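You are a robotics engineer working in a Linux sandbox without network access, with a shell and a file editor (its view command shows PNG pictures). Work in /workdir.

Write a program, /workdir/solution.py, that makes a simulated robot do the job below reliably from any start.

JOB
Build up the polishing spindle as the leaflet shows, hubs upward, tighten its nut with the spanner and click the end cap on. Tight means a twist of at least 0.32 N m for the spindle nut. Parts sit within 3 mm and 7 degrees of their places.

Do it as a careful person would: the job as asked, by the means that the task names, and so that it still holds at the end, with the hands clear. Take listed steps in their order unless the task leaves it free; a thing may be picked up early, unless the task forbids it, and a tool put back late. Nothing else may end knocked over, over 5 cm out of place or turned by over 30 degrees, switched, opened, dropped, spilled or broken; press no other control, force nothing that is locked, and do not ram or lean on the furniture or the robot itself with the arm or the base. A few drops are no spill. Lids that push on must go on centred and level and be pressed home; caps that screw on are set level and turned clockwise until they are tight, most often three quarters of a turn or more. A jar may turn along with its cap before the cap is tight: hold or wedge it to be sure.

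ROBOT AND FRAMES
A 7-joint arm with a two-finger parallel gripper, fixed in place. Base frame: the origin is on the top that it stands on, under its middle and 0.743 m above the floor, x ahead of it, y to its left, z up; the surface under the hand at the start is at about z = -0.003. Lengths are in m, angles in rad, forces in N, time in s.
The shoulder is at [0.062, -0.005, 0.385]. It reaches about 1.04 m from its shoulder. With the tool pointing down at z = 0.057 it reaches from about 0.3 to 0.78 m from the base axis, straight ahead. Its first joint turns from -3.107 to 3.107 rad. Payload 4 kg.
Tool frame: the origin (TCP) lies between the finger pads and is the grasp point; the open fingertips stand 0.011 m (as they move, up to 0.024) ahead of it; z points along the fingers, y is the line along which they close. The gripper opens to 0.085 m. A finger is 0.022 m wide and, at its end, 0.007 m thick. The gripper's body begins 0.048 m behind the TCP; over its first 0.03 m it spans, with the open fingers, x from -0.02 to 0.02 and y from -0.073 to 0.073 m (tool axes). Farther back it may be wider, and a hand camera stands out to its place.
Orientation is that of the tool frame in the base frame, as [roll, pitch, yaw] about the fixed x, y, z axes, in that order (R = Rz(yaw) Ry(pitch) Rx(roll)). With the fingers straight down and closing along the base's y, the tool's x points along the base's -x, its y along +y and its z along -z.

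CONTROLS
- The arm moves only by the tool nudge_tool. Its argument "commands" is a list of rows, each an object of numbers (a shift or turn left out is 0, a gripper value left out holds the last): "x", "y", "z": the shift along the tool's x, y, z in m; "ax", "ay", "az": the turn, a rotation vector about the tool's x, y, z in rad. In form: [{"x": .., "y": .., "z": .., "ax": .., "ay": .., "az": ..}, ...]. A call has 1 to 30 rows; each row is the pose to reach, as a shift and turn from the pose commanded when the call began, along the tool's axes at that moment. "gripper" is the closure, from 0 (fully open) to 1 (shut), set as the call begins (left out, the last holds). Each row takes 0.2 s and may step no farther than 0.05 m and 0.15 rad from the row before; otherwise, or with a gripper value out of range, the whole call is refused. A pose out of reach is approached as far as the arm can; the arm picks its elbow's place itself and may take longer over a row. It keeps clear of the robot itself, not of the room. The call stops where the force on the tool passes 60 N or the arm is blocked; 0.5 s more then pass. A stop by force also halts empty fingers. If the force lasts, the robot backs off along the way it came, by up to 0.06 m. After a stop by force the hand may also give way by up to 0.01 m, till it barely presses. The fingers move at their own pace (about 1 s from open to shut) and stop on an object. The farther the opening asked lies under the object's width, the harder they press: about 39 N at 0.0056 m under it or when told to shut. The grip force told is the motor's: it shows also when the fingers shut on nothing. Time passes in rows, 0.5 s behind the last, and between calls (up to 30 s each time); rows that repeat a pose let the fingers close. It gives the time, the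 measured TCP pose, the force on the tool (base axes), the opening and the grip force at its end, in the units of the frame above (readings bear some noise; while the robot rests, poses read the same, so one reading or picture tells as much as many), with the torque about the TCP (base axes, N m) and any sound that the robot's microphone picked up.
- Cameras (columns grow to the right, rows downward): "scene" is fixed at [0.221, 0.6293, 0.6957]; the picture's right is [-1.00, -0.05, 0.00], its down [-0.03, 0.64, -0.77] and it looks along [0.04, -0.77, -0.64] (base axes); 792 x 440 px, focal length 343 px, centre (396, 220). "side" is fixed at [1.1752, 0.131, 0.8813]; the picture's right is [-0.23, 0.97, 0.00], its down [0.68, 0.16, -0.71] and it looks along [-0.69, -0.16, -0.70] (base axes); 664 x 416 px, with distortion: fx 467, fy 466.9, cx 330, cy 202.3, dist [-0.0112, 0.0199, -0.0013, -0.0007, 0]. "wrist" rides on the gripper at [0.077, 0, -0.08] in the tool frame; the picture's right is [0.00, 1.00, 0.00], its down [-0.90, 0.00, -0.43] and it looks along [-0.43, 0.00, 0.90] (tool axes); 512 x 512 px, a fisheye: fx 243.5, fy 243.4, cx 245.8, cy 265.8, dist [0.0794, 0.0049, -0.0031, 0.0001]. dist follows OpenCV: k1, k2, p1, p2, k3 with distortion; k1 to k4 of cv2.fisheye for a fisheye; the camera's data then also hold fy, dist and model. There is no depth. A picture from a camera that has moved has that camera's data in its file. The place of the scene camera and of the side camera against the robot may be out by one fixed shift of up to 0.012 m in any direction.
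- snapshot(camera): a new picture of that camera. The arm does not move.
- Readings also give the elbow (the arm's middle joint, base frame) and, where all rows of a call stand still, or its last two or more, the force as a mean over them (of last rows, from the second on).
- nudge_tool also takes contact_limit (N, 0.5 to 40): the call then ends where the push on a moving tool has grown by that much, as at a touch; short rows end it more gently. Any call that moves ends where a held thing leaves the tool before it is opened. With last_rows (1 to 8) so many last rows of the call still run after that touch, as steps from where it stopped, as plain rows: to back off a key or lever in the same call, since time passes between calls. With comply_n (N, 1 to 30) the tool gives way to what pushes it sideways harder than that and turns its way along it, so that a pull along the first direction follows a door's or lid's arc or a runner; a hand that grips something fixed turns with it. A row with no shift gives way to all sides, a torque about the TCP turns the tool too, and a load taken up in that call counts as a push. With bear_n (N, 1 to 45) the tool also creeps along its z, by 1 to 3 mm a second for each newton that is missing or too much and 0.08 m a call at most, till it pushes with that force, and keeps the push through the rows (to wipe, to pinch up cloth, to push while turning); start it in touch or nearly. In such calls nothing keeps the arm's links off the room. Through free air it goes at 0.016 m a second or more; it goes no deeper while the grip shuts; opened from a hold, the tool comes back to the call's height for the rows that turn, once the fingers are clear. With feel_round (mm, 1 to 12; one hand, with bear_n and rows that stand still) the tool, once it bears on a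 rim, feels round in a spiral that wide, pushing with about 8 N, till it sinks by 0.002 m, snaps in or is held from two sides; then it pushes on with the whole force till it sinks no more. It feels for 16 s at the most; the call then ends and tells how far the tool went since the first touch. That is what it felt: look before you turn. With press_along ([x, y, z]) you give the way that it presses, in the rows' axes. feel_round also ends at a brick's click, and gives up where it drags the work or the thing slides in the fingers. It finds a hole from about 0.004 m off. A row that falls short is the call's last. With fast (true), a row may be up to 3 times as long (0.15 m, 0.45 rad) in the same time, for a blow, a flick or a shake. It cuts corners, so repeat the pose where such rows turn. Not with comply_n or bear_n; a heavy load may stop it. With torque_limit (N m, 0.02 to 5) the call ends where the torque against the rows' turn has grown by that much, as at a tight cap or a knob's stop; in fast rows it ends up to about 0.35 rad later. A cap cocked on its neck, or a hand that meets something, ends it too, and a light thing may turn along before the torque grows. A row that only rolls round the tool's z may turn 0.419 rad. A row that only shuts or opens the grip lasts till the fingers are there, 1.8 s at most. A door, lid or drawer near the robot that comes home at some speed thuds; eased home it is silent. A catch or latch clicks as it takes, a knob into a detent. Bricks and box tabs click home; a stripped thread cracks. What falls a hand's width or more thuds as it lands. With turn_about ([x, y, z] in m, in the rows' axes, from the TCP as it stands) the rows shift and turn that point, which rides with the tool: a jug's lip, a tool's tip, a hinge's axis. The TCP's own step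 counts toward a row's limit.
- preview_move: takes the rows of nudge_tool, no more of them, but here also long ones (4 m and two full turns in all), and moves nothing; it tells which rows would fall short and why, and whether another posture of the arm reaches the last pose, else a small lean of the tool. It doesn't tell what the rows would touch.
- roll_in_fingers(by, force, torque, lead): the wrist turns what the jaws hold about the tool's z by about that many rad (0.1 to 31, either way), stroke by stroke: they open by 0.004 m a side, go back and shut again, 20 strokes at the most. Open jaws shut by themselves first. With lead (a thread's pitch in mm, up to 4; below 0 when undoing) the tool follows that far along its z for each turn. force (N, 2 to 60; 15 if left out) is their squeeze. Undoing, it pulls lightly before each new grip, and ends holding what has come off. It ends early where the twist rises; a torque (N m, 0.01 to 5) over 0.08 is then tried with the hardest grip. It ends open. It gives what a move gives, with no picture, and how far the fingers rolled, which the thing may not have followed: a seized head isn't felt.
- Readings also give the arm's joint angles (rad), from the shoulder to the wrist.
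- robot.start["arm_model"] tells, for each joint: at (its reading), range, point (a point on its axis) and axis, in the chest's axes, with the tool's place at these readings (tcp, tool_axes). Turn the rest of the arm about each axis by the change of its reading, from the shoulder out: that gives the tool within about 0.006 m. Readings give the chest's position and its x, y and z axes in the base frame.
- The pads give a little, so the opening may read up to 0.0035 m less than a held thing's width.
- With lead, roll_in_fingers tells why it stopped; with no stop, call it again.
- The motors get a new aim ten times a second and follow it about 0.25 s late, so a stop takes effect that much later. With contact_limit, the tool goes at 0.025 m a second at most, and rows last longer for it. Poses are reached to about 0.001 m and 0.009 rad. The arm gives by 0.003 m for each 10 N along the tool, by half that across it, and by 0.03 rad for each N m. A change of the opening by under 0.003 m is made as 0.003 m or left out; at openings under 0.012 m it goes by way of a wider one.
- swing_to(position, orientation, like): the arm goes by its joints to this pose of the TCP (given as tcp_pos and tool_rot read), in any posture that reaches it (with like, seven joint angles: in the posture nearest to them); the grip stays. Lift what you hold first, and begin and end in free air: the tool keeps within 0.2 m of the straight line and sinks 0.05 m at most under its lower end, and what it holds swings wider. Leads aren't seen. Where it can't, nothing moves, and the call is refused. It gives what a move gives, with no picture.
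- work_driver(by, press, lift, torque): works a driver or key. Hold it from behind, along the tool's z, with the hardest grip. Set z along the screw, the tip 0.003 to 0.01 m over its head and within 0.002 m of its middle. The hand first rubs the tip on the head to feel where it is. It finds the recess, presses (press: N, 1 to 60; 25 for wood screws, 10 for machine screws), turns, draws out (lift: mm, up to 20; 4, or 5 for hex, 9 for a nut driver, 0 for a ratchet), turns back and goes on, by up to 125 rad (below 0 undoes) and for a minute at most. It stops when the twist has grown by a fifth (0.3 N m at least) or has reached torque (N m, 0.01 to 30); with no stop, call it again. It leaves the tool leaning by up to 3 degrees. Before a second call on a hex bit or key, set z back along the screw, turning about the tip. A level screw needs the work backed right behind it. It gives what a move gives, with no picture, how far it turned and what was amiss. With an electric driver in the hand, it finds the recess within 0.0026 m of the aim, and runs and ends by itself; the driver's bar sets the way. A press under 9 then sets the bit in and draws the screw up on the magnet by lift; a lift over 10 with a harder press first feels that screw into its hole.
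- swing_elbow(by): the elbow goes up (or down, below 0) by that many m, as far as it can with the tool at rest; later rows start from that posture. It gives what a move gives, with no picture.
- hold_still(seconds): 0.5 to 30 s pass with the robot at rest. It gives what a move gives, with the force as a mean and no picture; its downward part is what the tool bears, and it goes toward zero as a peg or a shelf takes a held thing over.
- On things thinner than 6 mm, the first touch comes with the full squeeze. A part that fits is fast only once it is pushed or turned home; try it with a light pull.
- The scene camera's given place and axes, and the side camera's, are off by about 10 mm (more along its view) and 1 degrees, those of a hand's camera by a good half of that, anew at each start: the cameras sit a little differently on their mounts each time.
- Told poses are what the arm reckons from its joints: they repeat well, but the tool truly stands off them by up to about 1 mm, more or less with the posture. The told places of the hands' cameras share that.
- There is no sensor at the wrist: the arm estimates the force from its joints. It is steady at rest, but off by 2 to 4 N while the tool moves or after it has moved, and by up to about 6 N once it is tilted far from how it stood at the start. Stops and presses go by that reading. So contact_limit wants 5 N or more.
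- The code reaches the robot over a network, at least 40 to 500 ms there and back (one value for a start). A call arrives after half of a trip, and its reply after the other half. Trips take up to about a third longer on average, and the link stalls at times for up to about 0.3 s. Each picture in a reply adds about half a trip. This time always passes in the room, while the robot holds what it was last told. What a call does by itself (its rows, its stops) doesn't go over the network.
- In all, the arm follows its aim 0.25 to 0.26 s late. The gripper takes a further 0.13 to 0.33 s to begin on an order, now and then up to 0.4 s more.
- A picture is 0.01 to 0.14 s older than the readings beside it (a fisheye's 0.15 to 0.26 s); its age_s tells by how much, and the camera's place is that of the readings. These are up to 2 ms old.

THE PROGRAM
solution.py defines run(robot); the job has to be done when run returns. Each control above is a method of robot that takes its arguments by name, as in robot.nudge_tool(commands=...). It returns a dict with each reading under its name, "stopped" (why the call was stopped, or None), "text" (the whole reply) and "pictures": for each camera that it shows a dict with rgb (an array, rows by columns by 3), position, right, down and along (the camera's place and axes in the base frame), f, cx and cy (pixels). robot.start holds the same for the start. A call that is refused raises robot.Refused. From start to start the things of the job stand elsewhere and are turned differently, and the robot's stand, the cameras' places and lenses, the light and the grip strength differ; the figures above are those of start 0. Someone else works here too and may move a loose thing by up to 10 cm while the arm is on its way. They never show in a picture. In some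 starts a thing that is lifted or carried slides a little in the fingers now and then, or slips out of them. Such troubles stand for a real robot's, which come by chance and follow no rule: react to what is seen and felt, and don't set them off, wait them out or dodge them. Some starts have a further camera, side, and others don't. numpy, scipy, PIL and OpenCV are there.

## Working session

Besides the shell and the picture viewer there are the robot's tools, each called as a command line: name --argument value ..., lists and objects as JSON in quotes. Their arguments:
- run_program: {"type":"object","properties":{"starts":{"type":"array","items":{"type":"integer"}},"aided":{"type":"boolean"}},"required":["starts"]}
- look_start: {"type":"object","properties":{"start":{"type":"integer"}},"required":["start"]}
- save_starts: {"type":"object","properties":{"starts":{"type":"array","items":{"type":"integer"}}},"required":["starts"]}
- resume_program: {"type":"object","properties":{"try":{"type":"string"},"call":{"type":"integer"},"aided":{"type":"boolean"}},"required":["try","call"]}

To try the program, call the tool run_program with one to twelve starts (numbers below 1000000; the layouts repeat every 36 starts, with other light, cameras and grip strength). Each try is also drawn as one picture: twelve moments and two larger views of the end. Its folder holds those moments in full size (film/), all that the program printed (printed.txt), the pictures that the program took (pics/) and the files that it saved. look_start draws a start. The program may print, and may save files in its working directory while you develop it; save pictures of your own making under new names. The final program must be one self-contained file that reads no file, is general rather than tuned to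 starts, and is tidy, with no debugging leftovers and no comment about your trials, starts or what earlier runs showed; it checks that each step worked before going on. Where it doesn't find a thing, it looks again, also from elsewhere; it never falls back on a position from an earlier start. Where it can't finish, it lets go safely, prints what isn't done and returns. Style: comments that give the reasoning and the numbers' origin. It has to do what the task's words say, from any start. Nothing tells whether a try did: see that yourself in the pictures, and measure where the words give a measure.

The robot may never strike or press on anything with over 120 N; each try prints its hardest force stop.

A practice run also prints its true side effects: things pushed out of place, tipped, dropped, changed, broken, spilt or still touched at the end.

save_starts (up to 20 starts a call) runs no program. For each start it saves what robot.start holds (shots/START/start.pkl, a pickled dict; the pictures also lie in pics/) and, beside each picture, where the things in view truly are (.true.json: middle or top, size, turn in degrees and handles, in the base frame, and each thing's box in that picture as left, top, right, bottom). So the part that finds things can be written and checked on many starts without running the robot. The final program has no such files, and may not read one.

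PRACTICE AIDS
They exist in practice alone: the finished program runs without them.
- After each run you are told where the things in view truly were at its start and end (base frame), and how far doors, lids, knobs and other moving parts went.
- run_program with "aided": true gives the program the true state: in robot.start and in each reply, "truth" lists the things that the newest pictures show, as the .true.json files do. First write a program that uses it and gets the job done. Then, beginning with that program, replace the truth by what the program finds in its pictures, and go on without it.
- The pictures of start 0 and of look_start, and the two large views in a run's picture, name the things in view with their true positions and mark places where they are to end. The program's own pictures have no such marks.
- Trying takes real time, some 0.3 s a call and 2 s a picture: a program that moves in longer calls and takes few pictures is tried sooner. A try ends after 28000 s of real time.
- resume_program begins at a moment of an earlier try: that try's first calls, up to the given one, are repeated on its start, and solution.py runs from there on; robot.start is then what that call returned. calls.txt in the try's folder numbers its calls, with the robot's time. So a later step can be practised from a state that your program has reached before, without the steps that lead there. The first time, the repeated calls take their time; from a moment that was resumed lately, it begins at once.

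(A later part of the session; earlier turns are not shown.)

run_program --starts '[227,228,229,230,231,233,234,235,236,237,238,268]'

```text
start 227: the program ran to its end; ended at 1225 s after 508 calls; force stops 0; side effects: none; picture: runs/051_start227/film.png
truly, at the start (base frame, m): shaft collar middle [0.618, 0.48, 0.002], turned 44.0 degrees; flange middle [0.605, 0.344, 0.0], turned 18.0 degrees; felt wheel middle [0.785, 0.386, 0.01], turned 73.0 degrees; flange middle [0.337, 0.368, 0.0], turned -132.0 degrees; spacer middle [0.528, 0.434, 0.005], turned 111.0 degrees; flange middle [0.417, 0.406, 0.0], turned 113.0 degrees; brush wheel middle [0.653, 0.203, 0.01], turned 86.0 degrees; flange middle [0.385, 0.156, 0.0], turned -4.0 degrees; spacer middle [0.141, 0.188, 0.005], turned -97.0 degrees; flange middle [0.824, 0.239, 0.0], turned -115.0 degrees; mop wheel middle [0.265, 0.207, 0.01], turned -172.0 degrees; flange middle [0.431, 0.494, 0.0], turned -164.0 degrees; thrust washer middle [0.472, 0.173, 0.0], turned 153.0 degrees; spindle nut middle [0.226, 0.367, 0.001], turned 170.0 degrees; end cap middle [0.359, 0.466, 0.005], turned -28.0 degrees
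truly, at the end (base frame, m): shaft collar middle [0.473, 0.323, 0.032], turned 17.0 degrees; flange middle [0.473, 0.323, 0.079], turned 23.0 degrees; felt wheel middle [0.473, 0.323, 0.061], turned 44.0 degrees; flange middle [0.474, 0.323, 0.17], turned -129.0 degrees; spacer middle [0.474, 0.323, 0.093], turned 73.0 degrees; flange middle [0.474, 0.323, 0.143], turned 120.0 degrees; brush wheel middle [0.474, 0.323, 0.125], turned 86.0 degrees; flange middle [0.474, 0.323, 0.207], turned 50.0 degrees; spacer middle [0.474, 0.323, 0.157], turned -165.0 degrees; flange middle [0.474, 0.323, 0.042], turned -120.0 degrees; mop wheel middle [0.473, 0.323, 0.188], turned -164.0 degrees; flange middle [0.473, 0.323, 0.106], turned 175.0 degrees; thrust washer middle [0.473, 0.323, 0.215], turned 171.0 degrees; spindle nut middle [0.473, 0.323, 0.225], turned -180.0 degrees; end cap middle [0.474, 0.323, 0.244], turned -28.0 degrees; leaflet middle [0.729, -0.003, 0.128], turned 180.0 degrees
292 Trying to put on the mop wheel (step 12): it slipped out of the fingers.
508 The spindle is built up.

start 228: the program ran to its end; ended at 1111 s after 509 calls; force stops 0; side effects: none; picture: runs/051_start228/film.png
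truly, at the start (base frame, m): shaft collar middle [0.66, -0.119, -0.003], turned 110.0 degrees; flange middle [0.595, -0.051, -0.004], turned 149.0 degrees; felt wheel middle [0.731, -0.286, 0.005], turned 165.0 degrees; flange middle [0.558, 0.052, -0.004], turned 84.0 degrees; spacer middle [0.631, -0.214, 0.0], turned -168.0 degrees; flange middle [0.706, -0.039, -0.004], turned 168.0 degrees; brush wheel middle [0.531, -0.15, 0.005], turned -160.0 degrees; flange middle [0.419, 0.272, -0.004], turned 159.0 degrees; spacer middle [0.201, 0.14, 0.0], turned 63.0 degrees; flange middle [0.286, -0.165, -0.004], turned -106.0 degrees; mop wheel middle [0.256, -0.011, 0.005], turned -85.0 degrees; flange middle [0.495, 0.138, -0.004], turned -4.0 degrees; thrust washer middle [0.358, 0.343, -0.005], turned -15.0 degrees; spindle nut middle [0.333, 0.109, -0.004], turned 169.0 degrees; end cap middle [0.364, 0.163, 0.001], turned 105.0 degrees
truly, at the end (base frame, m): shaft collar middle [0.43, -0.004, 0.027], turned -50.0 degrees; flange middle [0.431, -0.004, 0.075], turned 169.0 degrees; felt wheel middle [0.431, -0.004, 0.056], turned -35.0 degrees; flange middle [0.43, -0.004, 0.102], turned 92.0 degrees; spacer middle [0.43, -0.004, 0.088], turned 11.0 degrees; flange middle [0.431, -0.004, 0.038], turned -152.0 degrees; brush wheel middle [0.431, -0.003, 0.12], turned -160.0 degrees; flange middle [0.431, -0.004, 0.165], turned 149.0 degrees; spacer middle [0.431, -0.004, 0.152], turned 5.0 degrees; flange middle [0.43, -0.004, 0.202], turned -108.0 degrees; mop wheel middle [0.43, -0.004, 0.184], turned -96.0 degrees; flange middle [0.431, -0.003, 0.139], turned -25.0 degrees; thrust washer middle [0.431, -0.004, 0.211], turned -83.0 degrees; spindle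 nut middle [0.431, -0.004, 0.22], turned -30.0 degrees; end cap middle [0.431, -0.004, 0.239], turned 63.0 degrees
508 The spindle is built up.

start 229: the program ran to its end; ended at 1016 s after 488 calls; force stops 0; side effects: none; picture: runs/051_start229/film.png
truly, at the start (base frame, m): shaft collar middle [0.804, -0.26, 0.005], turned -139.0 degrees; flange middle [0.516, -0.013, 0.003], turned 93.0 degrees; felt wheel middle [0.848, -0.435, 0.013], turned -116.0 degrees; flange middle [0.619, -0.129, 0.003], turned -113.0 degrees; spacer middle [0.62, -0.25, 0.008], turned -169.0 degrees; flange middle [0.587, -0.321, 0.003], turned -15.0 degrees; brush wheel middle [0.634, -0.434, 0.013], turned -145.0 degrees; flange middle [0.501, 0.117, 0.003], turned -66.0 degrees; spacer middle [0.428, -0.261, 0.008], turned 45.0 degrees; flange middle [0.763, -0.187, 0.003], turned -8.0 degrees; mop wheel middle [0.295, -0.116, 0.013], turned -37.0 degrees; flange middle [0.414, 0.025, 0.003], turned -133.0 degrees; thrust washer middle [0.449, 0.163, 0.003], turned -175.0 degrees; spindle nut middle [0.402, -0.142, 0.004], turned -176.0 degrees; end cap middle [0.445, 0.074, 0.008], turned 123.0 degrees
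truly, at the end (base frame, m): shaft collar middle [0.529, -0.165, 0.035], turned -180.0 degrees; flange middle [0.529, -0.165, 0.146], turned 83.0 degrees; felt wheel middle [0.529, -0.165, 0.064], turned -156.0 degrees; flange middle [0.528, -0.165, 0.109], turned -113.0 degrees; spacer middle [0.529, -0.165, 0.096], turned -169.0 degrees; flange middle [0.529, -0.165, 0.082], turned -12.0 degrees; brush wheel middle [0.529, -0.165, 0.128], turned -152.0 degrees; flange middle [0.528, -0.165, 0.173], turned -76.0 degrees; spacer middle [0.529, -0.165, 0.16], turned 63.0 degrees; flange middle [0.529, -0.165, 0.045], turned -47.0 degrees; mop wheel middle [0.529, -0.165, 0.192], turned 23.0 degrees; flange middle [0.529, -0.164, 0.21], turned -174.0 degrees; thrust washer middle [0.529, -0.164, 0.219], turned 125.0 degrees; spindle nut middle [0.529, -0.165, 0.228], turned 169.0 degrees; end cap middle [0.529, -0.165, 0.247], turned 134.0 degrees
488 The spindle is built up.

start 230: the program ran to its end; ended at 1094 s after 548 calls; force stops 0; side effects: none; picture: runs/051_start230/film.png
truly, at the start (base frame, m): shaft collar middle [0.727, 0.451, 0.002], turned -146.0 degrees; flange middle [0.693, 0.335, 0.001], turned 36.0 degrees; felt wheel middle [0.943, 0.372, 0.01], turned -129.0 degrees; flange middle [0.434, 0.234, 0.001], turned 177.0 degrees; spacer middle [0.6, 0.468, 0.005], turned 74.0 degrees; flange middle [0.571, 0.16, 0.001], turned 106.0 degrees; brush wheel middle [0.746, 0.222, 0.01], turned -81.0 degrees; flange middle [0.25, 0.297, 0.001], turned 25.0 degrees; spacer middle [0.467, 0.171, 0.005], turned -173.0 degrees; flange middle [0.467, 0.108, 0.001], turned -109.0 degrees; mop wheel middle [0.348,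 0.124, 0.01], turned 154.0 degrees; flange middle [0.615, 0.406, 0.001], turned 90.0 degrees; thrust washer middle [0.356, 0.403, 0.0], turned -78.0 degrees; spindle nut middle [0.595, 0.235, 0.001], turned 43.0 degrees; end cap middle [0.459, 0.337, 0.006], turned 35.0 degrees
truly, at the end (base frame, m): shaft collar middle [0.538, 0.305, 0.032], turned -175.0 degrees; flange middle [0.538, 0.305, 0.043], turned 15.0 degrees; felt wheel middle [0.538, 0.306, 0.061], turned 175.0 degrees; flange middle [0.538, 0.306, 0.143], turned 157.0 degrees; spacer middle [0.538, 0.306, 0.093], turned 45.0 degrees; flange middle [0.538, 0.305, 0.106], turned 139.0 degrees; brush wheel middle [0.538, 0.305, 0.125], turned -38.0 degrees; flange middle [0.538, 0.305, 0.207], turned 45.0 degrees; spacer middle [0.538, 0.305, 0.157], turned 177.0 degrees; flange middle [0.538, 0.306, 0.17], turned -53.0 degrees; mop wheel middle [0.538, 0.305, 0.189], turned -156.0 degrees; flange middle [0.538, 0.305, 0.08], turned 70.0 degrees; thrust washer middle [0.539, 0.305, 0.216], turned -82.0 degrees; spindle nut middle [0.538, 0.305, 0.225], turned 20.0 degrees; end cap middle [0.538, 0.305, 0.244], turned 40.0 degrees
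492 Trying to set the cap on the tip: it slipped out of the fingers.
548 The spindle is built up.

start 231: the program ran to its end; ended at 1241 s after 538 calls; force stops 0; side effects: none; picture: runs/051_start231/film.png
truly, at the start (base frame, m): shaft collar middle [0.589, 0.484, 0.0], turned -34.0 degrees; flange middle [0.719, 0.526, -0.001], turned 78.0 degrees; felt wheel middle [0.712, 0.377, 0.008], turned -14.0 degrees; flange middle [0.175, 0.395, -0.001], turned 54.0 degrees; spacer middle [0.803, 0.28, 0.003], turned -86.0 degrees; flange middle [0.488, 0.469, -0.001], turned 91.0 degrees; brush wheel middle [0.587, 0.187, 0.008], turned 87.0 degrees; flange middle [0.332, 0.258, -0.001], turned -135.0 degrees; spacer middle [0.258, 0.224, 0.003], turned 169.0 degrees; flange middle [0.531, 0.377, -0.001], turned -48.0 degrees; mop wheel middle [0.462, 0.216, 0.008], turned -10.0 degrees; flange middle [0.61, 0.408, -0.001], turned -99.0 degrees; thrust washer middle [0.243, 0.336, -0.002], turned 88.0 degrees; spindle nut middle [0.41, 0.431, -0.001], turned -108.0 degrees; end cap middle [0.243, 0.483, 0.004], turned -58.0 degrees; leaflet middle [0.638, -0.024, 0.127], turned 164.0 degrees
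truly, at the end (base frame, m): shaft collar middle [0.403, 0.344, 0.03], turned 37.0 degrees; flange middle [0.403, 0.344, 0.041], turned 133.0 degrees; felt wheel middle [0.403, 0.344, 0.059], turned 33.0 degrees; flange middle [0.403, 0.344, 0.168], turned 15.0 degrees; spacer middle [0.403, 0.344, 0.091], turned -5.0 degrees; flange middle [0.403, 0.344, 0.105], turned 102.0 degrees; brush wheel middle [0.403, 0.344, 0.123], turned 106.0 degrees; flange middle [0.403, 0.344, 0.205], turned -115.0 degrees; spacer middle [0.403, 0.344, 0.155], turned 139.0 degrees; flange middle [0.403, 0.344, 0.142], turned -16.0 degrees; mop wheel middle [0.403, 0.344, 0.187], turned -39.0 degrees; flange middle [0.403, 0.344, 0.078], turned -56.0 degrees; thrust washer middle [0.403, 0.344, 0.214], turned 78.0 degrees; spindle nut middle [0.403, 0.344, 0.223], turned 150.0 degrees; end cap middle [0.403, 0.344, 0.242], turned -68.0 degrees
538 The spindle is built up.

start 233: the program ran to its end; ended at 1215 s after 624 calls; force stops 0; side effects: none; picture: runs/051_start233/film.png
truly, at the start (base frame, m): shaft collar middle [0.921, 0.04, 0.002], turned -166.0 degrees; flange middle [0.662, 0.066, 0.001], turned -151.0 degrees; felt wheel middle [0.895, -0.176, 0.01], turned -144.0 degrees; flange middle [0.384, -0.208, 0.001], turned 70.0 degrees; spacer middle [0.782, 0.0, 0.005], turned 120.0 degrees; flange middle [0.76, 0.077, 0.001], turned 16.0 degrees; brush wheel middle [0.647, -0.198, 0.01], turned -4.0 degrees; flange middle [0.515, 0.075, 0.001], turned -75.0 degrees; spacer middle [0.665, -0.022, 0.005], turned 91.0 degrees; flange middle [0.679, -0.084, 0.001], turned 81.0 degrees; mop wheel middle [0.336, 0.023, 0.01], turned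 45.0 degrees; flange middle [0.526, -0.241, 0.001], turned -101.0 degrees; thrust washer middle [0.281, -0.181, 0.0], turned 64.0 degrees; spindle nut middle [0.459, -0.049, 0.001], turned -6.0 degrees; end cap middle [0.502, -0.169, 0.006], turned -65.0 degrees
truly, at the end (base frame, m): shaft collar middle [0.534, -0.081, 0.032], turned 112.0 degrees; flange middle [0.534, -0.081, 0.107], turned 176.0 degrees; felt wheel middle [0.534, -0.081, 0.061], turned 165.0 degrees; flange middle [0.534, -0.08, 0.207], turned 96.0 degrees; spacer middle [0.534, -0.081, 0.093], turned 75.0 degrees; flange middle [0.534, -0.081, 0.043], turned -37.0 degrees; brush wheel middle [0.534, -0.081, 0.125], turned -14.0 degrees; flange middle [0.534, -0.081, 0.17], turned -85.0 degrees; spacer middle [0.534, -0.08, 0.157], turned 95.0 degrees; flange middle [0.534, -0.08, 0.08], turned 48.0 degrees; mop wheel middle [0.534, -0.08, 0.189], turned -4.0 degrees; flange middle [0.534, -0.08, 0.144], turned -24.0 degrees; thrust washer middle [0.534, -0.081, 0.216], turned 51.0 degrees; spindle nut middle [0.534, -0.081, 0.225], turned 90.0 degrees; end cap middle [0.534, -0.081, 0.244], turned -65.0 degrees
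164 Trying to put on the flange (step 7): it slipped out of the fingers.
231 Trying to put on the flange (step 9): it slipped out of the fingers.
274 Trying to put on the spacer (step 10): the fingers did not get hold of the spacer.
349 Trying to put on the flange (step 13): it slipped out of the fingers.
623 The spindle is built up.

start 234: the program ran to its end; ended at 1054 s after 508 calls; force stops 0; side effects: none; picture: runs/051_start234/film.png
truly, at the start (base frame, m): shaft collar middle [0.737, 0.209, 0.002], turned 45.0 degrees; flange middle [0.655, 0.172, 0.001], turned -175.0 degrees; felt wheel middle [0.957, 0.271, 0.01], turned -154.0 degrees; flange middle [0.511, 0.339, 0.001], turned -120.0 degrees; spacer middle [0.769, 0.148, 0.005], turned 102.0 degrees; flange middle [0.732, 0.337, 0.001], turned 51.0 degrees; brush wheel middle [0.526, 0.09, 0.01], turned 145.0 degrees; flange middle [0.384, 0.382, 0.001], turned -22.0 degrees; spacer middle [0.38, 0.28, 0.005], turned -8.0 degrees; flange middle [0.696, 0.092, 0.001], turned -26.0 degrees; mop wheel middle [0.361, 0.171, 0.01], turned -26.0 degrees; flange middle [0.612, 0.343, 0.001], turned -71.0 degrees; thrust washer middle [0.301, 0.299, 0.0], turned -21.0 degrees; spindle nut middle [0.214, 0.287, 0.001], turned -15.0 degrees; end cap middle [0.442, 0.355, 0.006], turned -4.0 degrees
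truly, at the end (base frame, m): shaft collar middle [0.536, 0.239, 0.032], turned 24.0 degrees; flange middle [0.537, 0.239, 0.143], turned -145.0 degrees; felt wheel middle [0.536, 0.239, 0.061], turned -52.0 degrees; flange middle [0.536, 0.239, 0.17], turned -140.0 degrees; spacer middle [0.536, 0.239, 0.093], turned 142.0 degrees; flange middle [0.536, 0.239, 0.043], turned 13.0 degrees; brush wheel middle [0.536, 0.239, 0.125], turned 162.0 degrees; flange middle [0.536, 0.239, 0.207], turned -32.0 degrees; spacer middle [0.536, 0.239, 0.157], turned -42.0 degrees; flange middle [0.536, 0.239, 0.106], turned 27.0 degrees; mop wheel middle [0.536, 0.239, 0.189], turned -55.0 degrees; flange middle [0.537, 0.239, 0.08], turned -88.0 degrees; thrust washer middle [0.536, 0.239, 0.216], turned -72.0 degrees; spindle nut middle [0.536, 0.239, 0.225], turned -90.0 degrees; end cap middle [0.536, 0.239, 0.244], turned -35.0 degrees; leaflet middle [0.733, -0.147, 0.129], turned 169.0 degrees
508 The spindle is built up.

start 235: the program ran to its end; ended at 1156 s after 556 calls; force stops 0; side effects: none; picture: runs/051_start235/film.png
truly, at the start (base frame, m): shaft collar middle [0.959, 0.142, 0.002], turned -132.0 degrees; flange middle [0.63, 0.133, 0.0], turned 171.0 degrees; felt wheel middle [0.915, -0.023, 0.01], turned -175.0 degrees; flange middle [0.336, -0.177, 0.0], turned -52.0 degrees; spacer middle [0.595, -0.208, 0.005], turned 35.0 degrees; flange middle [0.79, 0.143, 0.0], turned 135.0 degrees; brush wheel middle [0.744, -0.131, 0.01], turned 100.0 degrees; flange middle [0.29, -0.084, 0.0], turned -76.0 degrees; spacer middle [0.412, 0.058, 0.005], turned -147.0 degrees; flange middle [0.517, 0.078, 0.0], turned 3.0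 degrees; mop wheel middle [0.461, -0.258, 0.01], turned -164.0 degrees; flange middle [0.673, -0.029, 0.0], turned -89.0 degrees; thrust washer middle [0.438, -0.048, 0.0], turned 94.0 degrees; spindle nut middle [0.297, 0.026, 0.001], turned -99.0 degrees; end cap middle [0.553, -0.143, 0.005], turned 9.0 degrees
truly, at the end (base frame, m): shaft collar middle [0.54, -0.048, 0.032], turned 161.0 degrees; flange middle [0.54, -0.049, 0.106], turned 141.0 degrees; felt wheel middle [0.54, -0.048, 0.061], turned 132.0 degrees; flange middle [0.54, -0.048, 0.17], turned -1.0 degrees; spacer middle [0.54, -0.048, 0.093], turned 52.0 degrees; flange middle [0.54, -0.048, 0.042], turned 88.0 degrees; brush wheel middle [0.54, -0.048, 0.125], turned 82.0 degrees; flange middle [0.54, -0.048, 0.207], turned -26.0 degrees; spacer middle [0.54, -0.048, 0.156], turned -146.0 degrees; flange middle [0.539, -0.048, 0.143], turned -8.0 degrees; mop wheel middle [0.54, -0.048, 0.188], turned -144.0 degrees; flange middle [0.539, -0.048, 0.079], turned -120.0 degrees; thrust washer middle [0.54, -0.048, 0.215], turned 120.0 degrees; spindle nut middle [0.54, -0.048, 0.225], turned 30.0 degrees; end cap middle [0.54, -0.048, 0.244], turned 8.0 degrees
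556 The spindle is built up.

start 236: the program ran to its end; ended at 1261 s after 637 calls; force stops 0; side effects: none; picture: runs/051_start236/film.png
truly, at the start (base frame, m): shaft collar middle [0.672, -0.026, 0.004], turned 47.0 degrees; flange middle [0.663, 0.076, 0.002], turned 48.0 degrees; felt wheel middle [0.737, -0.151, 0.012], turned -42.0 degrees; flange middle [0.395, -0.109, 0.002], turned 140.0 degrees; spacer middle [0.485, 0.165, 0.007], turned -83.0 degrees; flange middle [0.514, -0.065, 0.002], turned -164.0 degrees; brush wheel middle [0.553, -0.192, 0.012], turned -46.0 degrees; flange middle [0.588, 0.135, 0.002], turned -149.0 degrees; spacer middle [0.384, 0.382, 0.007], turned -20.0 degrees; flange middle [0.624, -0.1, 0.002], turned -29.0 degrees; mop wheel middle [0.25, 0.083, 0.012], turned 74.0 degrees; flange middle [0.336, -0.031, 0.002], turned -138.0 degrees; thrust washer middle [0.421, 0.141, 0.002], turned -124.0 degrees; spindle nut middle [0.237, 0.254, 0.002], turned 33.0 degrees; end cap middle [0.363, 0.144, 0.007], turned 46.0 degrees; leaflet middle [0.43, -0.383, 0.13], turned 144.0 degrees
truly, at the end (base frame, m): shaft collar middle [0.447, 0.026, 0.034], turned -83.0 degrees; flange middle [0.447, 0.027, 0.044], turned 26.0 degrees; felt wheel middle [0.447, 0.027, 0.063], turned -66.0 degrees; flange middle [0.447, 0.026, 0.172], turned 111.0 degrees; spacer middle [0.447, 0.026, 0.094], turned -80.0 degrees; flange middle [0.447, 0.026, 0.145], turned -154.0 degrees; brush wheel middle [0.447, 0.026, 0.126], turned -45.0 degrees; flange middle [0.446, 0.026, 0.108], turned 172.0 degrees; spacer middle [0.446, 0.026, 0.158], turned -78.0 degrees; flange middle [0.446, 0.027, 0.081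], turned -48.0 degrees; mop wheel middle [0.447, 0.026, 0.19], turned 85.0 degrees; flange middle [0.447, 0.026, 0.209], turned -174.0 degrees; thrust washer middle [0.446, 0.026, 0.217], turned -120.0 degrees; spindle nut middle [0.447, 0.027, 0.226], turned 69.0 degrees; end cap middle [0.447, 0.027, 0.246], turned 65.0 degrees
162 Trying to put on the felt wheel (step 4): it slipped out of the fingers.
211 Trying to put on the spacer (step 6): the spacer does not stand where it was seen.
636 The spindle is built up.

start 237: the program ran to its end; ended at 1061 s after 488 calls; force stops 0; side effects: none; picture: runs/051_start237/film.png
truly, at the start (base frame, m): shaft collar middle [0.754, 0.215, 0.0], turned 143.0 degrees; flange middle [0.586, 0.44, -0.001], turned -92.0 degrees; felt wheel middle [0.877, 0.346, 0.008], turned -80.0 degrees; flange middle [0.34, 0.291, -0.001], turned 29.0 degrees; spacer middle [0.613, 0.099, 0.003], turned -98.0 degrees; flange middle [0.634, 0.222, -0.001], turned 96.0 degrees; brush wheel middle [0.483, 0.131, 0.008], turned 34.0 degrees; flange middle [0.237, 0.242, -0.001], turned 164.0 degrees; spacer middle [0.442, 0.367, 0.003], turned -140.0 degrees; flange middle [0.675, 0.411, -0.001], turned -118.0 degrees; mop wheel middle [0.328, 0.093, 0.008], turned -3.0 degrees; flange middle [0.504, 0.41, -0.001], turned 86.0 degrees; thrust washer middle [0.309, 0.422, -0.002], turned -39.0 degrees; spindle nut middle [0.408, 0.409, -0.001], turned 120.0 degrees; end cap middle [0.252, 0.41, 0.004], turned 106.0 degrees
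truly, at the end (base frame, m): shaft collar middle [0.498, 0.284, 0.03], turned 123.0 degrees; flange middle [0.498, 0.284, 0.078], turned -71.0 degrees; felt wheel middle [0.498, 0.285, 0.059], turned -23.0 degrees; flange middle [0.498, 0.284, 0.168], turned 44.0 degrees; spacer middle [0.497, 0.284, 0.091], turned -81.0 degrees; flange middle [0.498, 0.285, 0.105], turned 136.0 degrees; brush wheel middle [0.498, 0.284, 0.123], turned 54.0 degrees; flange middle [0.498, 0.285, 0.205], turned 105.0 degrees; spacer middle [0.497, 0.284, 0.155], turned -162.0 degrees; flange middle [0.498, 0.284, 0.041], turned -167.0 degrees; mop wheel middle [0.497, 0.284, 0.187], turned -31.0 degrees; flange middle [0.498, 0.284, 0.142], turned 66.0 degrees; thrust washer middle [0.498, 0.285, 0.214], turned -65.0 degrees; spindle nut middle [0.498, 0.284, 0.223], turned 80.0 degrees; end cap middle [0.498, 0.284, 0.242], turned 77.0 degrees
488 The spindle is built up.

start 238: the program ran to its end; ended at 1097 s after 514 calls; force stops 0; side effects: none; picture: runs/051_start238/film.png
truly, at the start (base frame, m): shaft collar middle [0.52, 0.434, 0.003], turned 14.0 degrees; flange middle [0.337, 0.519, 0.002], turned 23.0 degrees; felt wheel middle [0.686, 0.294, 0.011], turned 48.0 degrees; flange middle [0.417, 0.531, 0.002], turned -5.0 degrees; spacer middle [0.422, 0.352, 0.006], turned -104.0 degrees; flange middle [0.615, 0.493, 0.002], turned 172.0 degrees; brush wheel middle [0.463, 0.225, 0.011], turned 44.0 degrees; flange middle [0.18, 0.234, 0.002], turned 44.0 degrees; spacer middle [0.191, 0.399, 0.006], turned 127.0 degrees; flange middle [0.434, 0.455, 0.002], turned 13.0 degrees; mop wheel middle [0.062, 0.326, 0.011], turned 86.0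 degrees; flange middle [0.217, 0.323, 0.002], turned 161.0 degrees; thrust washer middle [0.263, 0.476, 0.001], turned -175.0 degrees; spindle nut middle [0.273, 0.24, 0.002], turned -57.0 degrees; end cap middle [0.132, 0.47, 0.007], turned -2.0 degrees
truly, at the end (base frame, m): shaft collar middle [0.295, 0.36, 0.033], turned 75.0 degrees; flange middle [0.295, 0.36, 0.145], turned -16.0 degrees; felt wheel middle [0.295, 0.36, 0.062], turned 31.0 degrees; flange middle [0.295, 0.36, 0.081], turned -41.0 degrees; spacer middle [0.295, 0.36, 0.094], turned -83.0 degrees; flange middle [0.295, 0.36, 0.044], turned -117.0 degrees; brush wheel middle [0.295, 0.36, 0.126], turned 33.0 degrees; flange middle [0.295, 0.36, 0.208], turned 33.0 degrees; spacer middle [0.295, 0.36, 0.158], turned 117.0 degrees; flange middle [0.295, 0.36, 0.108], turned 43.0 degrees; mop wheel middle [0.295, 0.36, 0.19], turned 46.0 degrees; flange middle [0.295, 0.36, 0.171], turned 111.0 degrees; thrust washer middle [0.295, 0.36, 0.217], turned 165.0 degrees; spindle nut middle [0.295, 0.36, 0.226], turned -31.0 degrees; end cap middle [0.295, 0.36, 0.245], turned -33.0 degrees
513 The spindle is built up.

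start 268: the program ran to its end; ended at 1111 s after 505 calls; force stops 0; side effects: none; picture: runs/051_start268/film.png
truly, at the start (base frame, m): shaft collar middle [0.679, -0.102, 0.005], turned 19.0 degrees; flange middle [0.822, -0.387, 0.003], turned 11.0 degrees; felt wheel middle [0.754, -0.313, 0.013], turned 132.0 degrees; flange middle [0.409, 0.157, 0.003], turned -59.0 degrees; spacer middle [0.651, -0.024, 0.008], turned -73.0 degrees; flange middle [0.571, -0.203, 0.003], turned 41.0 degrees; brush wheel middle [0.612, -0.36, 0.013], turned -7.0 degrees; flange middle [0.424, -0.125, 0.003], turned -123.0 degrees; spacer middle [0.336, 0.254, 0.008], turned 5.0 degrees; flange middle [0.796, -0.107, 0.003], turned 36.0 degrees; mop wheel middle [0.352, 0.018, 0.013], turned 126.0 degrees; flange middle [0.454, 0.073, 0.003], turned 142.0 degrees; thrust washer middle [0.596, 0.034, 0.003], turned -154.0 degrees; spindle nut middle [0.571, 0.077, 0.004], turned 33.0 degrees; end cap middle [0.317, -0.216, 0.008], turned 144.0 degrees
truly, at the end (base frame, m): shaft collar middle [0.512, -0.068, 0.035], turned -25.0 degrees; flange middle [0.512, -0.068, 0.045], turned 102.0 degrees; felt wheel middle [0.513, -0.068, 0.064], turned -175.0 degrees; flange middle [0.513, -0.068, 0.21], turned -91.0 degrees; spacer middle [0.513, -0.067, 0.096], turned -63.0 degrees; flange middle [0.513, -0.068, 0.109], turned 42.0 degrees; brush wheel middle [0.513, -0.068, 0.128], turned 74.0 degrees; flange middle [0.513, -0.068, 0.173], turned -103.0 degrees; spacer middle [0.513, -0.068, 0.16], turned 5.0 degrees; flange middle [0.513, -0.068, 0.082], turned 77.0 degrees; mop wheel middle [0.513, -0.068, 0.191], turned 77.0 degrees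; flange middle [0.513, -0.068, 0.146], turned 122.0 degrees; thrust washer middle [0.513, -0.068, 0.218], turned -174.0 degrees; spindle nut middle [0.513, -0.068, 0.228], turned -6.0 degrees; end cap middle [0.513, -0.068, 0.247], turned 24.0 degrees; leaflet middle [0.435, -0.516, 0.131], turned 125.0 degrees
76 Trying to put on the shaft collar (step 2): it slipped out of the fingers.
505 The spindle is built up.
```

```bash
cd /workdir && grep -n -i twist runs/050_start225/trace.txt | head -60; cd dev && python t70.py 51 | head -60
```

```text
393:370 830 run_nut_down/roll_nut [527.4 327.7 240.4] F[0 1 1] o29.3 the twist at the wrist rose to the torque ask fingers rolled: 5.864
395:372 861 run_nut_down/roll_nut [527.4 327.6 240.4] F[-1 2 -1] o29.3 the twist at the wrist rose to the torque ask fingers rolled: 0.454
431:# twist (np.float64(-0.24), 0.17)
433:# twist (np.float64(-0.19), 0.07)
434:# twist (np.float64(-0.19), 0.07)
436:# twist (np.float64(-0.44), -0.09)
437:# twist (np.float64(-0.44), -0.09)
439:# twist (np.float64(-0.4), -0.18)
440:# twist (np.float64(-0.4), -0.18)
442:# twist (np.float64(-0.05), 0.05)
443:# twist (np.float64(-0.05), 0.05)
445:# twist (np.float64(-0.02), 0.01)
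446:# twist (np.float64(-0.02), 0.01)
448:# twist (np.float64(-0.35), -0.15)
449:# twist (np.float64(-0.35), -0.15)
451:# twist (np.float64(-0.41), -0.22)
452:# twist (np.float64(-0.41), -0.22)
454:# twist (np.float64(-0.29), -0.07)
455:# twist (np.float64(-0.29), -0.07)
457:# twist (np.float64(-0.38), -0.15)
458:# twist (np.float64(-0.38), -0.15)
460:# twist (np.float64(-0.44), -0.09)
461:# twist (np.float64(-0.44), -0.09)
463:# twist (np.float64(-0.3), -0.01)
464:# twist (np.float64(-0.3), -0.01)
466:# twist (np.float64(-0.35), -0.02)
467:# twist (np.float64(-0.35), -0.02)
469:# twist (np.float64(-0.39), -0.06)
470:# twist (np.float64(-0.39), -0.06)
472:# twist (np.float64(-0.38), -0.04)
473:# twist (np.float64(-0.38), -0.04)
475:# twist (np.float64(-0.09), 0.12)
476:# twist (np.float64(-0.09), 0.12)
478:# twist (np.float64(-0.14), 0.11)
479:# twist (np.float64(-0.14), 0.11)
481:# twist (np.float64(-0.18), 0.05)
482:# twist (np.float64(-0.18), 0.05)
484:# twist (np.float64(-0.42), -0.14)
485:# twist (np.float64(-0.42), -0.14)
487:# twist (np.float64(-0.3), 0.06)
488:# twist (np.float64(-0.3), 0.06)
490:# twist (np.float64(-0.27), 0.04)
491:# twist (np.float64(-0.27), 0.04)
493:# twist (np.float64(-0.26), 0.01)
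494:# twist (np.float64(-0.26), 0.01)
496:# twist (np.float64(-0.24), 0.03)
497:# twist (np.float64(-0.24), 0.03)
499:# twist (np.float64(-0.31), 0.0)
500:# twist (np.float64(-0.31), 0.0)
502:# twist (np.float64(-0.38), -0.04)
503:# twist (np.float64(-0.38), -0.04)
505:# twist (np.float64(-0.24), 0.03)
506:# twist (np.float64(-0.24), 0.03)
508:# twist (np.float64(-0.53), -0.01)
509:# twist (np.float64(-0.53), -0.01)
511:# twist (np.float64(-0.26), 0.16)
512:# twist (np.float64(-0.26), 0.16)
514:# twist (np.float64(-0.18), 0.09)
515:# twist (np.float64(-0.18), 0.09)
517:# twist (np.float64(-0.29), 0.1)
51_227 430 n3 stop=             d=113.0 dF=[  0.1   0.9  -0.5] steps 22 twmax 1.09 nut nan
51_228 425 n3 stop=             d=100.8 dF=[ -1.6  -2.1  -0.4] steps 27 twmax 1.76 nut nan
51_229 410 n3 stop=             d=100.5 dF=[ -2.5  -3.1  -1.3] steps 22 twmax 1.60 nut nan
51_230 419 n3 stop=             d=100.8 dF=[ -1.3  -0.5  -0.1] steps 22 twmax 1.06 nut nan
51_231 430 n3 stop=             d=102.4 dF=[  0.1  -2.1   1.2] steps 23 twmax 2.01 nut nan
51_233 504 n3 stop=             d=105.7 dF=[ -0.3   0.6  -0.9] steps 22 twmax 1.06 nut nan
51_234 430 n3 stop=             d=101.1 dF=[ -0.3   1.8  -2.2] steps 22 twmax 1.31 nut nan
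51_235 432 n3 stop=             d=102.3 dF=[ -0.1  -0.0  -0.3] steps 21 twmax 1.74 nut nan
51_236 505 n3 stop=             d=100.6 dF=[ -0.9   0.9   0.8] steps 34 twmax 0.44 nut nan
51_236 557 n3 stop=             d=100.7 dF=[  0.2  -0.1  -0.2] steps 24 twmax 1.78 nut nan
51_237 411 n3 stop=             d=100.7 dF=[ -0.4  -0.3  -1.1] steps 24 twmax 1.55 nut nan
51_238 412 n3 stop=             d=101.9 dF=[ -1.2  -2.0   2.2] steps 22 twmax 1.67 nut nan
51_238 446 n3 stop=stopped in r d=107.3 dF=[  4.8   2.9   0.0] steps  2 twmax 0.07 nut nan
51_238 457 n3 stop=             d=102.5 dF=[ -0.8  -1.0  -0.9] steps  3 twmax 1.26 nut nan
51_268 419 n3 stop=             d=101.5 dF=[ -1.4  -0.7  -1.7] steps 24 twmax 2.28 nut nan
```

```bash
cd /workdir && cat src/70_spanner* && cat mk.sh && wc src/*
```

```text
# ---------------------------------------------------------------- the spanner

# The rise of the twist that counts as tight. Readings are off by up to 0.6 N m (4 N on a lever
# of 0.1 m, and the torque's own error), which leaves more than the 0.32 N m asked for.
TIGHT = 1.0
# Places of the slot against the nut: clear of the tip, in sight of the nut, just off it, and on it.
CLEAR, BEFORE, OFF, ON = np.array([[-0.05, 0, 0.06], [-0.045, 0, 0.012], [-0.028, 0, 0], [-0.002, 0, 0]])
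# Grips of the handle: headings against the ring's bearing, leans, and places along it.
WORKING_GRIPS = ([np.pi], [0.3, 0.5, 0.7, 0.85], [BALANCE, 0.004, 0.016])
ANY_GRIPS = ([0, np.pi], [0.0, 0.4, 0.8], [-0.05, BALANCE, 0.03, 0.07])
HANDLE_WIDTH, AJAR = 0.018, 0.036      # the jaws' opening on the handle and round it


class SpannerHand:
    """Takes the spanner up and lays it down. In the hand, its open end points the way the camera looks.

    While it is held, slot and axes tell its pose in tool axes, and gripped holds the same as they
    were at first, after the point between the pads. side is -1 if it has been turned over."""

    def __init__(self, arm, room, eyes):
        self.arm, self.room, self.eyes = arm, room, eyes
        self.held = False
        self.gripped = self.slot = self.axes = self.side = None
        self.rest_shift = np.zeros(3)       # how far the rest has been moved

    @property
    def middle(self):
        return self.slot - self.axes @ (SLOT * [1, self.side, 1])

    def slot_axes(self, side):
        return self.axes @ about(2, np.pi + side * SLOT_ANGLE)

    def balls(self):
        x = np.linspace(-0.1, 0.1, 11)
        return np.column_stack([self.middle + np.outer(x, self.axes[:, 0]), np.where(x < -0.07, 0.024, 0.017)])

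    def follow_slot(self):
        """Look how the spanner has tipped or slid between the pads. Gives the picture."""
        arm, view = self.arm, self.eyes.picture()
        pivot, first_slot, first_axes = self.gripped
        for reach in (0.015, 0.003):
            fits = []
            for side in (1, -1):
                axes = arm.axes @ self.slot_axes(side)
                way = arm.place + arm.axes @ self.slot - view.place
                outline = tuple(points @ axes.T for points in head_outline())
                fits += [(view.match(view.place + far * way, outline, reach), far * length(way), side) for far in (1, 0.94, 1.06)]
            match, distance, side = max(fits, key=lambda fit: quality(fit[0]))
            if quality(match) < 0.35:
                raise Trouble("the spanner has shifted in the fingers")
            self.side = side
            self.slot = (view.place + view.ray(match.pixel) * distance / match.size - arm.place) @ arm.axes
            # Being held at its balance, it sinks as a whole; it tips only when its end is pushed up.
            sunk = min((self.slot - first_slot) @ first_axes[:, 2], 0) * first_axes[:, 2]
            old, new = first_slot - pivot, self.slot - sunk - pivot
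            self.axes = turn(np.cross(old, new) / (old @ new)) @ first_axes
        return view

    def check_place(self, lying):
        if quality(self.eyes.picture().match(lying.middle, handle_outline(lying.way), 0.005)) < 0.35:
            raise Trouble("the spanner is not where it was seen")

    def handle_grips(self, lying, choices):
        """Places and axes of the tool for these grips, the points of the handle that they take, and their costs."""
        headings, leans, along = (a.ravel() for a in np.meshgrid(*choices))
        R = hand_axes(lying.way + headings, leans)
        points = lying.middle + np.outer(along, level(lying.way))
        # The fingertips reach 8 mm under the handle's middle, which is still over the rest's spine.
        depth = min(0.008, lying.middle[2] - self.room.z)
        p = points - depth * UP - turned(R, pad_point(leans, HANDLE_WIDTH))
        return p, R, points, 5 * np.abs(leans - 0.42) + 40 * np.abs(along - BALANCE)

    def bar_grips(self):
        """Places and axes of the tool for gripping an end of one of the rest's crossbars."""
        rest = self.room.rest
        sides, bars, leans = (a.ravel() for a in np.meshgrid([1, -1], [BAR, -BAR], [0.7, 0.9]))
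        headings = rest.way + sides * np.pi / 2
        R = hand_axes(headings, leans)
        return (at_height(rest.middle, self.room.z + 0.002) + np.outer(bars, level(rest.way))
                - (BAR_END - 0.002) * level(headings) - turned(R, pad_point(leans, BAR_WIDTH))), R

    def grips(self, lying):
        """Plans for the working grip, and the places, axes, ways out and points of the handle that they index."""
        room = self.room
        p, R, points, cost = self.handle_grips(lying, WORKING_GRIPS)
        out = 0.02 * UP - 0.03 * R[:, :, 2]
        plans = room.plans(self.arm.joints, [(p + share * out, R) for share in (1, 0.5, 0)],
                           hand_balls(AJAR) + [0, 0, 0, 0.006], room.solids(room.spanner), cost)
        return plans, list(zip(p, R, out, points))

    # -------- sliding it over the bench

    def slide(self, shifts, with_rest):
        """Slide the spanner by one of these shifts: on its rest, or else by any place of its handle."""
        arm, room, lying = self.arm, self.room, self.room.spanner
        p, R = self.bar_grips() if with_rest else self.handle_grips(lying, ANY_GRIPS)[:2]
        grip, shift = (a.ravel() for a in np.indices((len(p), len(shifts))))
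        p, R, shifts = p[grip], R[grip], np.array(shifts)[shift]
        out = 0.03 * (UP - R[:, :, 2])
        poses = [(place, R) for place in (p + out, p, p + shifts / 2, p + shifts, p + shifts + out)]
        cost = 5 * length(shifts) + 20 * apart(p, lying.middle)
        arm.jaws(AJAR)
        index = travel(arm, room, room.plans(arm.joints, poses, hand_balls(AJAR), room.solids(lying), cost)).index
        p, R, out, shift = p[index], R[index], out[index], shifts[index]
        self.check_place(lying)
        arm.line(p + 0.5 * out, R)
        arm.line(p, step=0.003, contact_limit=7)
        arm.jaws(0)
        gripped = abs(arm.opening - (BAR_WIDTH if with_rest else HANDLE_WIDTH)) < 0.004
        try:
            if gripped:
                arm.shift(shift + 0.002 * UP, step=0.005, contact_limit=15)
        finally:
            shift = at_height(arm.place - p, 0) * gripped
            room.spanner = lying._replace(middle=lying.middle + shift)
            if with_rest:
                room.rest, self.rest_shift = room.rest._replace(middle=room.rest.middle + shift), self.rest_shift + shift
        arm.jaws(AJAR)
        arm.shift(out)
        if not gripped:
            raise Trouble("the fingers did not get a hold to slide the spanner by")

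    def bring_into_reach(self):
        """Slide the spanner over bare bench to where it is easy to grip."""
        room, lying = self.room, self.room.spanner
        with_rest = room.on_rest(lying)
        half = 0.035 if with_rest else 0.018
        footprint = box_of_balls((-0.125, 0.125), (-half, half), (0, 0), 0.018) + [0, 0, 0, 0.005]

        def cost_of_grip(shift):
            way = lying.middle + np.linspace(0, shift, 12)
            balls = placed(footprint, way, about(2, lying.way)[None]).reshape(-1, 1, 4)
            # It may touch things where it lies, but must move away from them.
            overlap = np.maximum(-gaps(balls, room.solids(lying)), 0).reshape(len(way), -1).sum(1)
            if np.diff(overlap).max() > 0.002 or overlap[-1] > 0 or room.inside_bench(way[-1]) < 0.07:
                return np.inf
            return min([plan.cost for plan in self.grips(lying._replace(middle=way[-1]))[0]], default=np.inf)

        shifts = np.vstack([circle(radius, 24)[0] for radius in np.linspace(0.06, 0.31, 6)])
        costs = np.array([cost_of_grip(shift) for shift in shifts])
        if np.isinf(costs).all():
            raise Trouble("the spanner cannot be brought into reach")
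        self.slide(shifts[costs < max(4, costs.min() + 1)], with_rest)

    def return_rest(self):
        """Slide the rest back to where it stood, if it had to be moved; a little short, as room is scarce there."""
        if length(self.rest_shift) > 0.02:
            self.eyes.find_spanner()
            self.slide([self.rest_shift * (0.008 / length(self.rest_shift) - 1)], True)
        if length(self.rest_shift) > 0.02:
            raise Trouble("the rest did not slide all the way")

    # -------- up and down

    def ways_down(self, p, R):
        """Plans and poses from free air to just over a pose in which the spanner lies. Its end may
        be under the stand's plate, so that the way has a level stretch."""
        room = self.room
        shifts = np.vstack([np.zeros(3)] + [circle(radius, 12)[0] for radius in (0.04, 0.08, 0.12, 0.16)])
        poses = [(p + share * shifts + height * UP, np.tile(R, (len(shifts), 1, 1))) for share, height in
                 ((1, 0.16), (1, 0.125), (1, 0.09), (1, 0.055), (1, 0.02), (0.6, 0.02), (0.3, 0.02), (0, 0.02))]
        # The spanner has room where it lay, even if its outline of balls has not.
        lack = max(0.004 - room.hand_gap(*poses[-1], self.balls(), room.solids())[0], 0)
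        balls = np.vstack([hand_balls(0.02), self.balls() - [0, 0, 0, lack]])
        cost = 10 * length(shifts) + 20 * np.maximum(0.04 - room.inside_bench(p + shifts), 0)
        return room.plans(self.arm.joints, poses, balls, room.solids(), cost, haste=1), poses

    def take(self):
        arm, room = self.arm, self.room
        self.eyes.find_spanner()
        if not self.grips(room.spanner)[0]:
            self.bring_into_reach()
            self.eyes.find_spanner()
        lying = room.spanner
        plans, choices = self.grips(lying)
        arm.jaws(AJAR)
        p, R, out, point = choices[travel(arm, room, plans).index]
        self.check_place(lying)

        arm.line(p + 0.018 * UP, R)
        # Sight does not tell its height, so the other one is tried as well.
        for rise in (0, (ON_BENCH + ON_REST) - 2 * (lying.middle[2] - room.z)):
            arm.line(p + rise * UP, R, step=0.003, contact_limit=8)
            arm.jaws(0)
            if abs(arm.opening - HANDLE_WIDTH) < 0.004:
                break
            arm.jaws(AJAR)
        else:
            arm.line(p + out, R)
            raise Trouble("the fingers did not get hold of the spanner")
        self.held, room.spanner = True, None
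        self.side, self.axes = 1, R.T @ about(2, lying.way)
        self.slot = (lying.middle - p) @ R + self.axes @ SLOT
        self.gripped = ((point - p) @ R, self.slot, self.axes)
        plans, poses = self.ways_down(p, R)
        if not plans:
            raise Trouble("there is no room to lift the spanner")
        for places, _ in (poses[-1], poses[4], poses[0]):
            arm.line(places[plans[0].index], R, step=0.012)

    def lay_down(self):
        """Lay the spanner on its rest, which bears it as well a little askew or toward the ring.
        If there is no way to that, a bare place will do."""
        arm, room, rest = self.arm, self.room, self.room.rest
        places = [rest._replace(middle=rest.middle + give * level(rest.way), way=rest.way + skew)
                  for skew in (0, 0.12, -0.12) for give in (0, 0.01, 0.02)]
        places += [rest._replace(middle=spot + ON_BENCH * UP, way=bearing(-spot) + skew)
                   for spot in room.free_spots(rest.middle, 0.15)[:3] for skew in (0, 1, -1)]
        for lying in places:
            R = about(2, lying.way) @ self.axes.T
            p = lying.middle - R @ self.middle
            plans, poses = self.ways_down(p, R)
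            if plans:
                break
        index = travel(arm, room, plans, self.balls()).index
        arm.line(poses[4][0][index], R, step=0.012)
        arm.line(poses[-1][0][index], step=0.005, contact_limit=12)
        arm.line(p - 0.004 * UP, R, step=0.003, contact_limit=7)
        arm.jaws(AJAR)
        self.held, room.spanner = False, lying
        arm.shift(0.02 * UP)
        arm.shift(-0.04 * R[:, 2])

    def is_away(self):
        self.eyes.find_spanner()
        return self.room.on_rest(self.room.spanner)

    def put_away(self):
        if not self.held:
            if self.is_away():
                return
            self.take()
        self.follow_slot()
        self.lay_down()
        if not self.is_away():
            raise Trouble("it does not lie on its rest")


class Tightener(SpannerHand):
    """Works on the nut with the spanner's open end."""

    def __init__(self, arm, room, eyes):
        super().__init__(arm, room, eyes)
        self.tight, self.misses = False, 0
        self.nut_top = self.corner = None       # corner is the bearing of one of its corners

    def see_nut(self, view, near):
        """Find the nut's place, and that corner whose bearing is nearest to a given one."""
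        top = self.room.spindle + NUT_TOP * UP
        match, flat = match_seated_nut(view, top)
        self.nut_top = view.on_level(match.pixel, top[2])
        self.corner = near + wrap(flat + np.pi / 6 - near, np.pi / 3)

    def at_nut(self, direction, offset, skew=0.0):
        """The tool's pose with the slot opening in a direction, at an offset (in its own axes) from
        the nut, and then turned by skew about the tip of its right jaw."""
        axes = self.slot_axes(self.side)
        R = about(2, direction + skew) @ axes.T
        # The jaws pass 2 mm over the washer.
        tip = self.nut_top - 0.0035 * UP + about(2, direction) @ (offset + JAW_TIP)
        return tip - R @ (self.slot + axes @ JAW_TIP), R

    def face_nut(self):
        """Bring the slot before one of the nut's corners and look at both. Gives the angle that
        the arm has room to pull through."""
        arm, room = self.arm, self.room
        for _ in range(3):
            self.nut_top = room.spindle + NUT_TOP * UP
            corners, pulls = (a.ravel() for a in np.meshgrid(self.corner + np.arange(6) * np.pi / 3, [0.7, 0.45, 0.25]))
            poses = [self.at_nut(corners, CLEAR)]
            poses += [self.at_nut(corners + angle, ON) for angle in (0.5, 0, -0.6 * pulls, -pulls - 0.15)]
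            cost = 3 * np.max([room.fall_risk(p) for p, _ in poses], 0) - 4 * pulls
            plans = room.plans(arm.joints, poses, hand_balls(arm.opening), room.solids(), cost, haste=1)
            index = travel(arm, room, plans, self.balls()).index
            self.follow_slot()
            arm.line(*self.at_nut(corners[index], BEFORE), step=0.01)
            self.see_nut(self.follow_slot(), corners[index])
            if abs(self.corner - corners[index]) < 0.15:
                break
        return pulls[index]

    def engage(self):
        """The slot has less play than the arm has error. So it comes in askew, lays the leading
        jaw's tip against its flat and swings straight, which takes the other jaw past its corner.
        Tells whether it is home."""
        arm, mouth = self.arm, -0.015      # the tip is then 2.5 mm past the nut's corner
        press = (0.002, 0, 0.001, 0.003)[self.misses % 4]      # too much of it turns a loose nut aside
        if not arm.line(*self.at_nut(self.corner, OFF, 0.35), step=0.008):
            raise Trouble("the spanner does not reach the nut from this side")
        idle = arm.force
        way = [([x, -0.003, 0], 0.35) for x in np.linspace(OFF[0], mouth, 6)]
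        way += [([mouth, y, 0], 0.35) for y in np.linspace(-0.002, press, 5)]
        way += [([mouth, press, 0], skew) for skew in np.linspace(0.35, 0, 10)]
        way += [([mouth + 0.002, press / 2, 0], 0)] * 2
        # A wiggle lets it slide home though the nut's angle is known only to 3 degrees.
        way += [([x, 0, 0], 0.06 * np.sin(n)) for n, x in enumerate(np.linspace(mouth + 0.002, ON[0], 20))]
        arrived = arm.through([self.at_nut(self.corner, *step) for step in way], contact_limit=14)
        # Jaws that butt against the nut are 10 mm short, for which the arm pushes with over 14 N.
        return arrived and (idle - arm.force) @ level(self.corner) < 7

    def twist(self):
        """What the tool feels, as a torque about the spindle."""
        return np.cross(self.arm.place - self.nut_top, self.arm.force)[2] + self.arm.reply["ft_torque"][2]

    def come_off(self):
        """Jaws under a twist cling to the nut, so they are first eased back into their play."""
        arm, aim = self.arm, self.at_nut(self.corner, ON)[0]
        standing = self.corner + wrap(bearing(arm.place - self.nut_top) - bearing(aim - self.nut_top))
        for ease in (1.1, 1.6, 0.6, 2, 1.1):
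            self.corner = standing + ease * SLOT_PLAY
            arm.line(*self.at_nut(self.corner, ON), rest=1)
            if arm.line(*self.at_nut(self.corner, OFF), step=0.004, contact_limit=10):
                break

    def stroke(self):
        """Put the open end on the nut, pull clockwise until it is tight, and come off again."""
        arm, pull = self.arm, self.face_nut()
        if self.engage():
            going, twists = True, [self.twist()]
            while going and not self.tight and 0.02 * len(twists) < pull:
                self.corner -= 0.02
                going = arm.line(*self.at_nut(self.corner, ON), rest=2)
                self.tight = self.twist() - np.median(twists) > TIGHT
                twists.append(self.twist())
            self.come_off()
        else:
            self.misses += 1
            arm.line(*self.at_nut(self.corner, OFF), step=0.005)
        arm.line(*self.at_nut(self.corner, CLEAR), step=0.005)

    def tighten(self):
        if self.tight:
            return
        # A look at the nut beforehand spares carrying the spanner round it.
        self.see_nut(self.eyes.look(self.room.spindle + NUT_TOP * UP, 0.15, bearing(self.arm.axes[:, 0]), 0.45), 0)
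        self.take()
        for _ in range(20):
            self.stroke()
            if self.tight:
                return
        raise Trouble("the spanner met no resistance")


#!/bin/sh
cd /workdir; cat src/*.py "$@" > solution.py; python -m py_compile solution.py
    76    243   2016 src/00_head.py
    63    582   3814 src/05_things.py
    69    497   3751 src/10_kin.py
   138    745   6334 src/12_hand.py
   180   1132   8628 src/20_view.py
   246   1747  13611 src/25_find.py
   282   1852  15164 src/40_room.py
   219   1280  11174 src/50_eyes.py
   323   2044  16369 src/60_parts.py
   343   2258  17976 src/70_spanner.py
    81    298   3403 src/80_job.py
  2020  12678 102240 total
```

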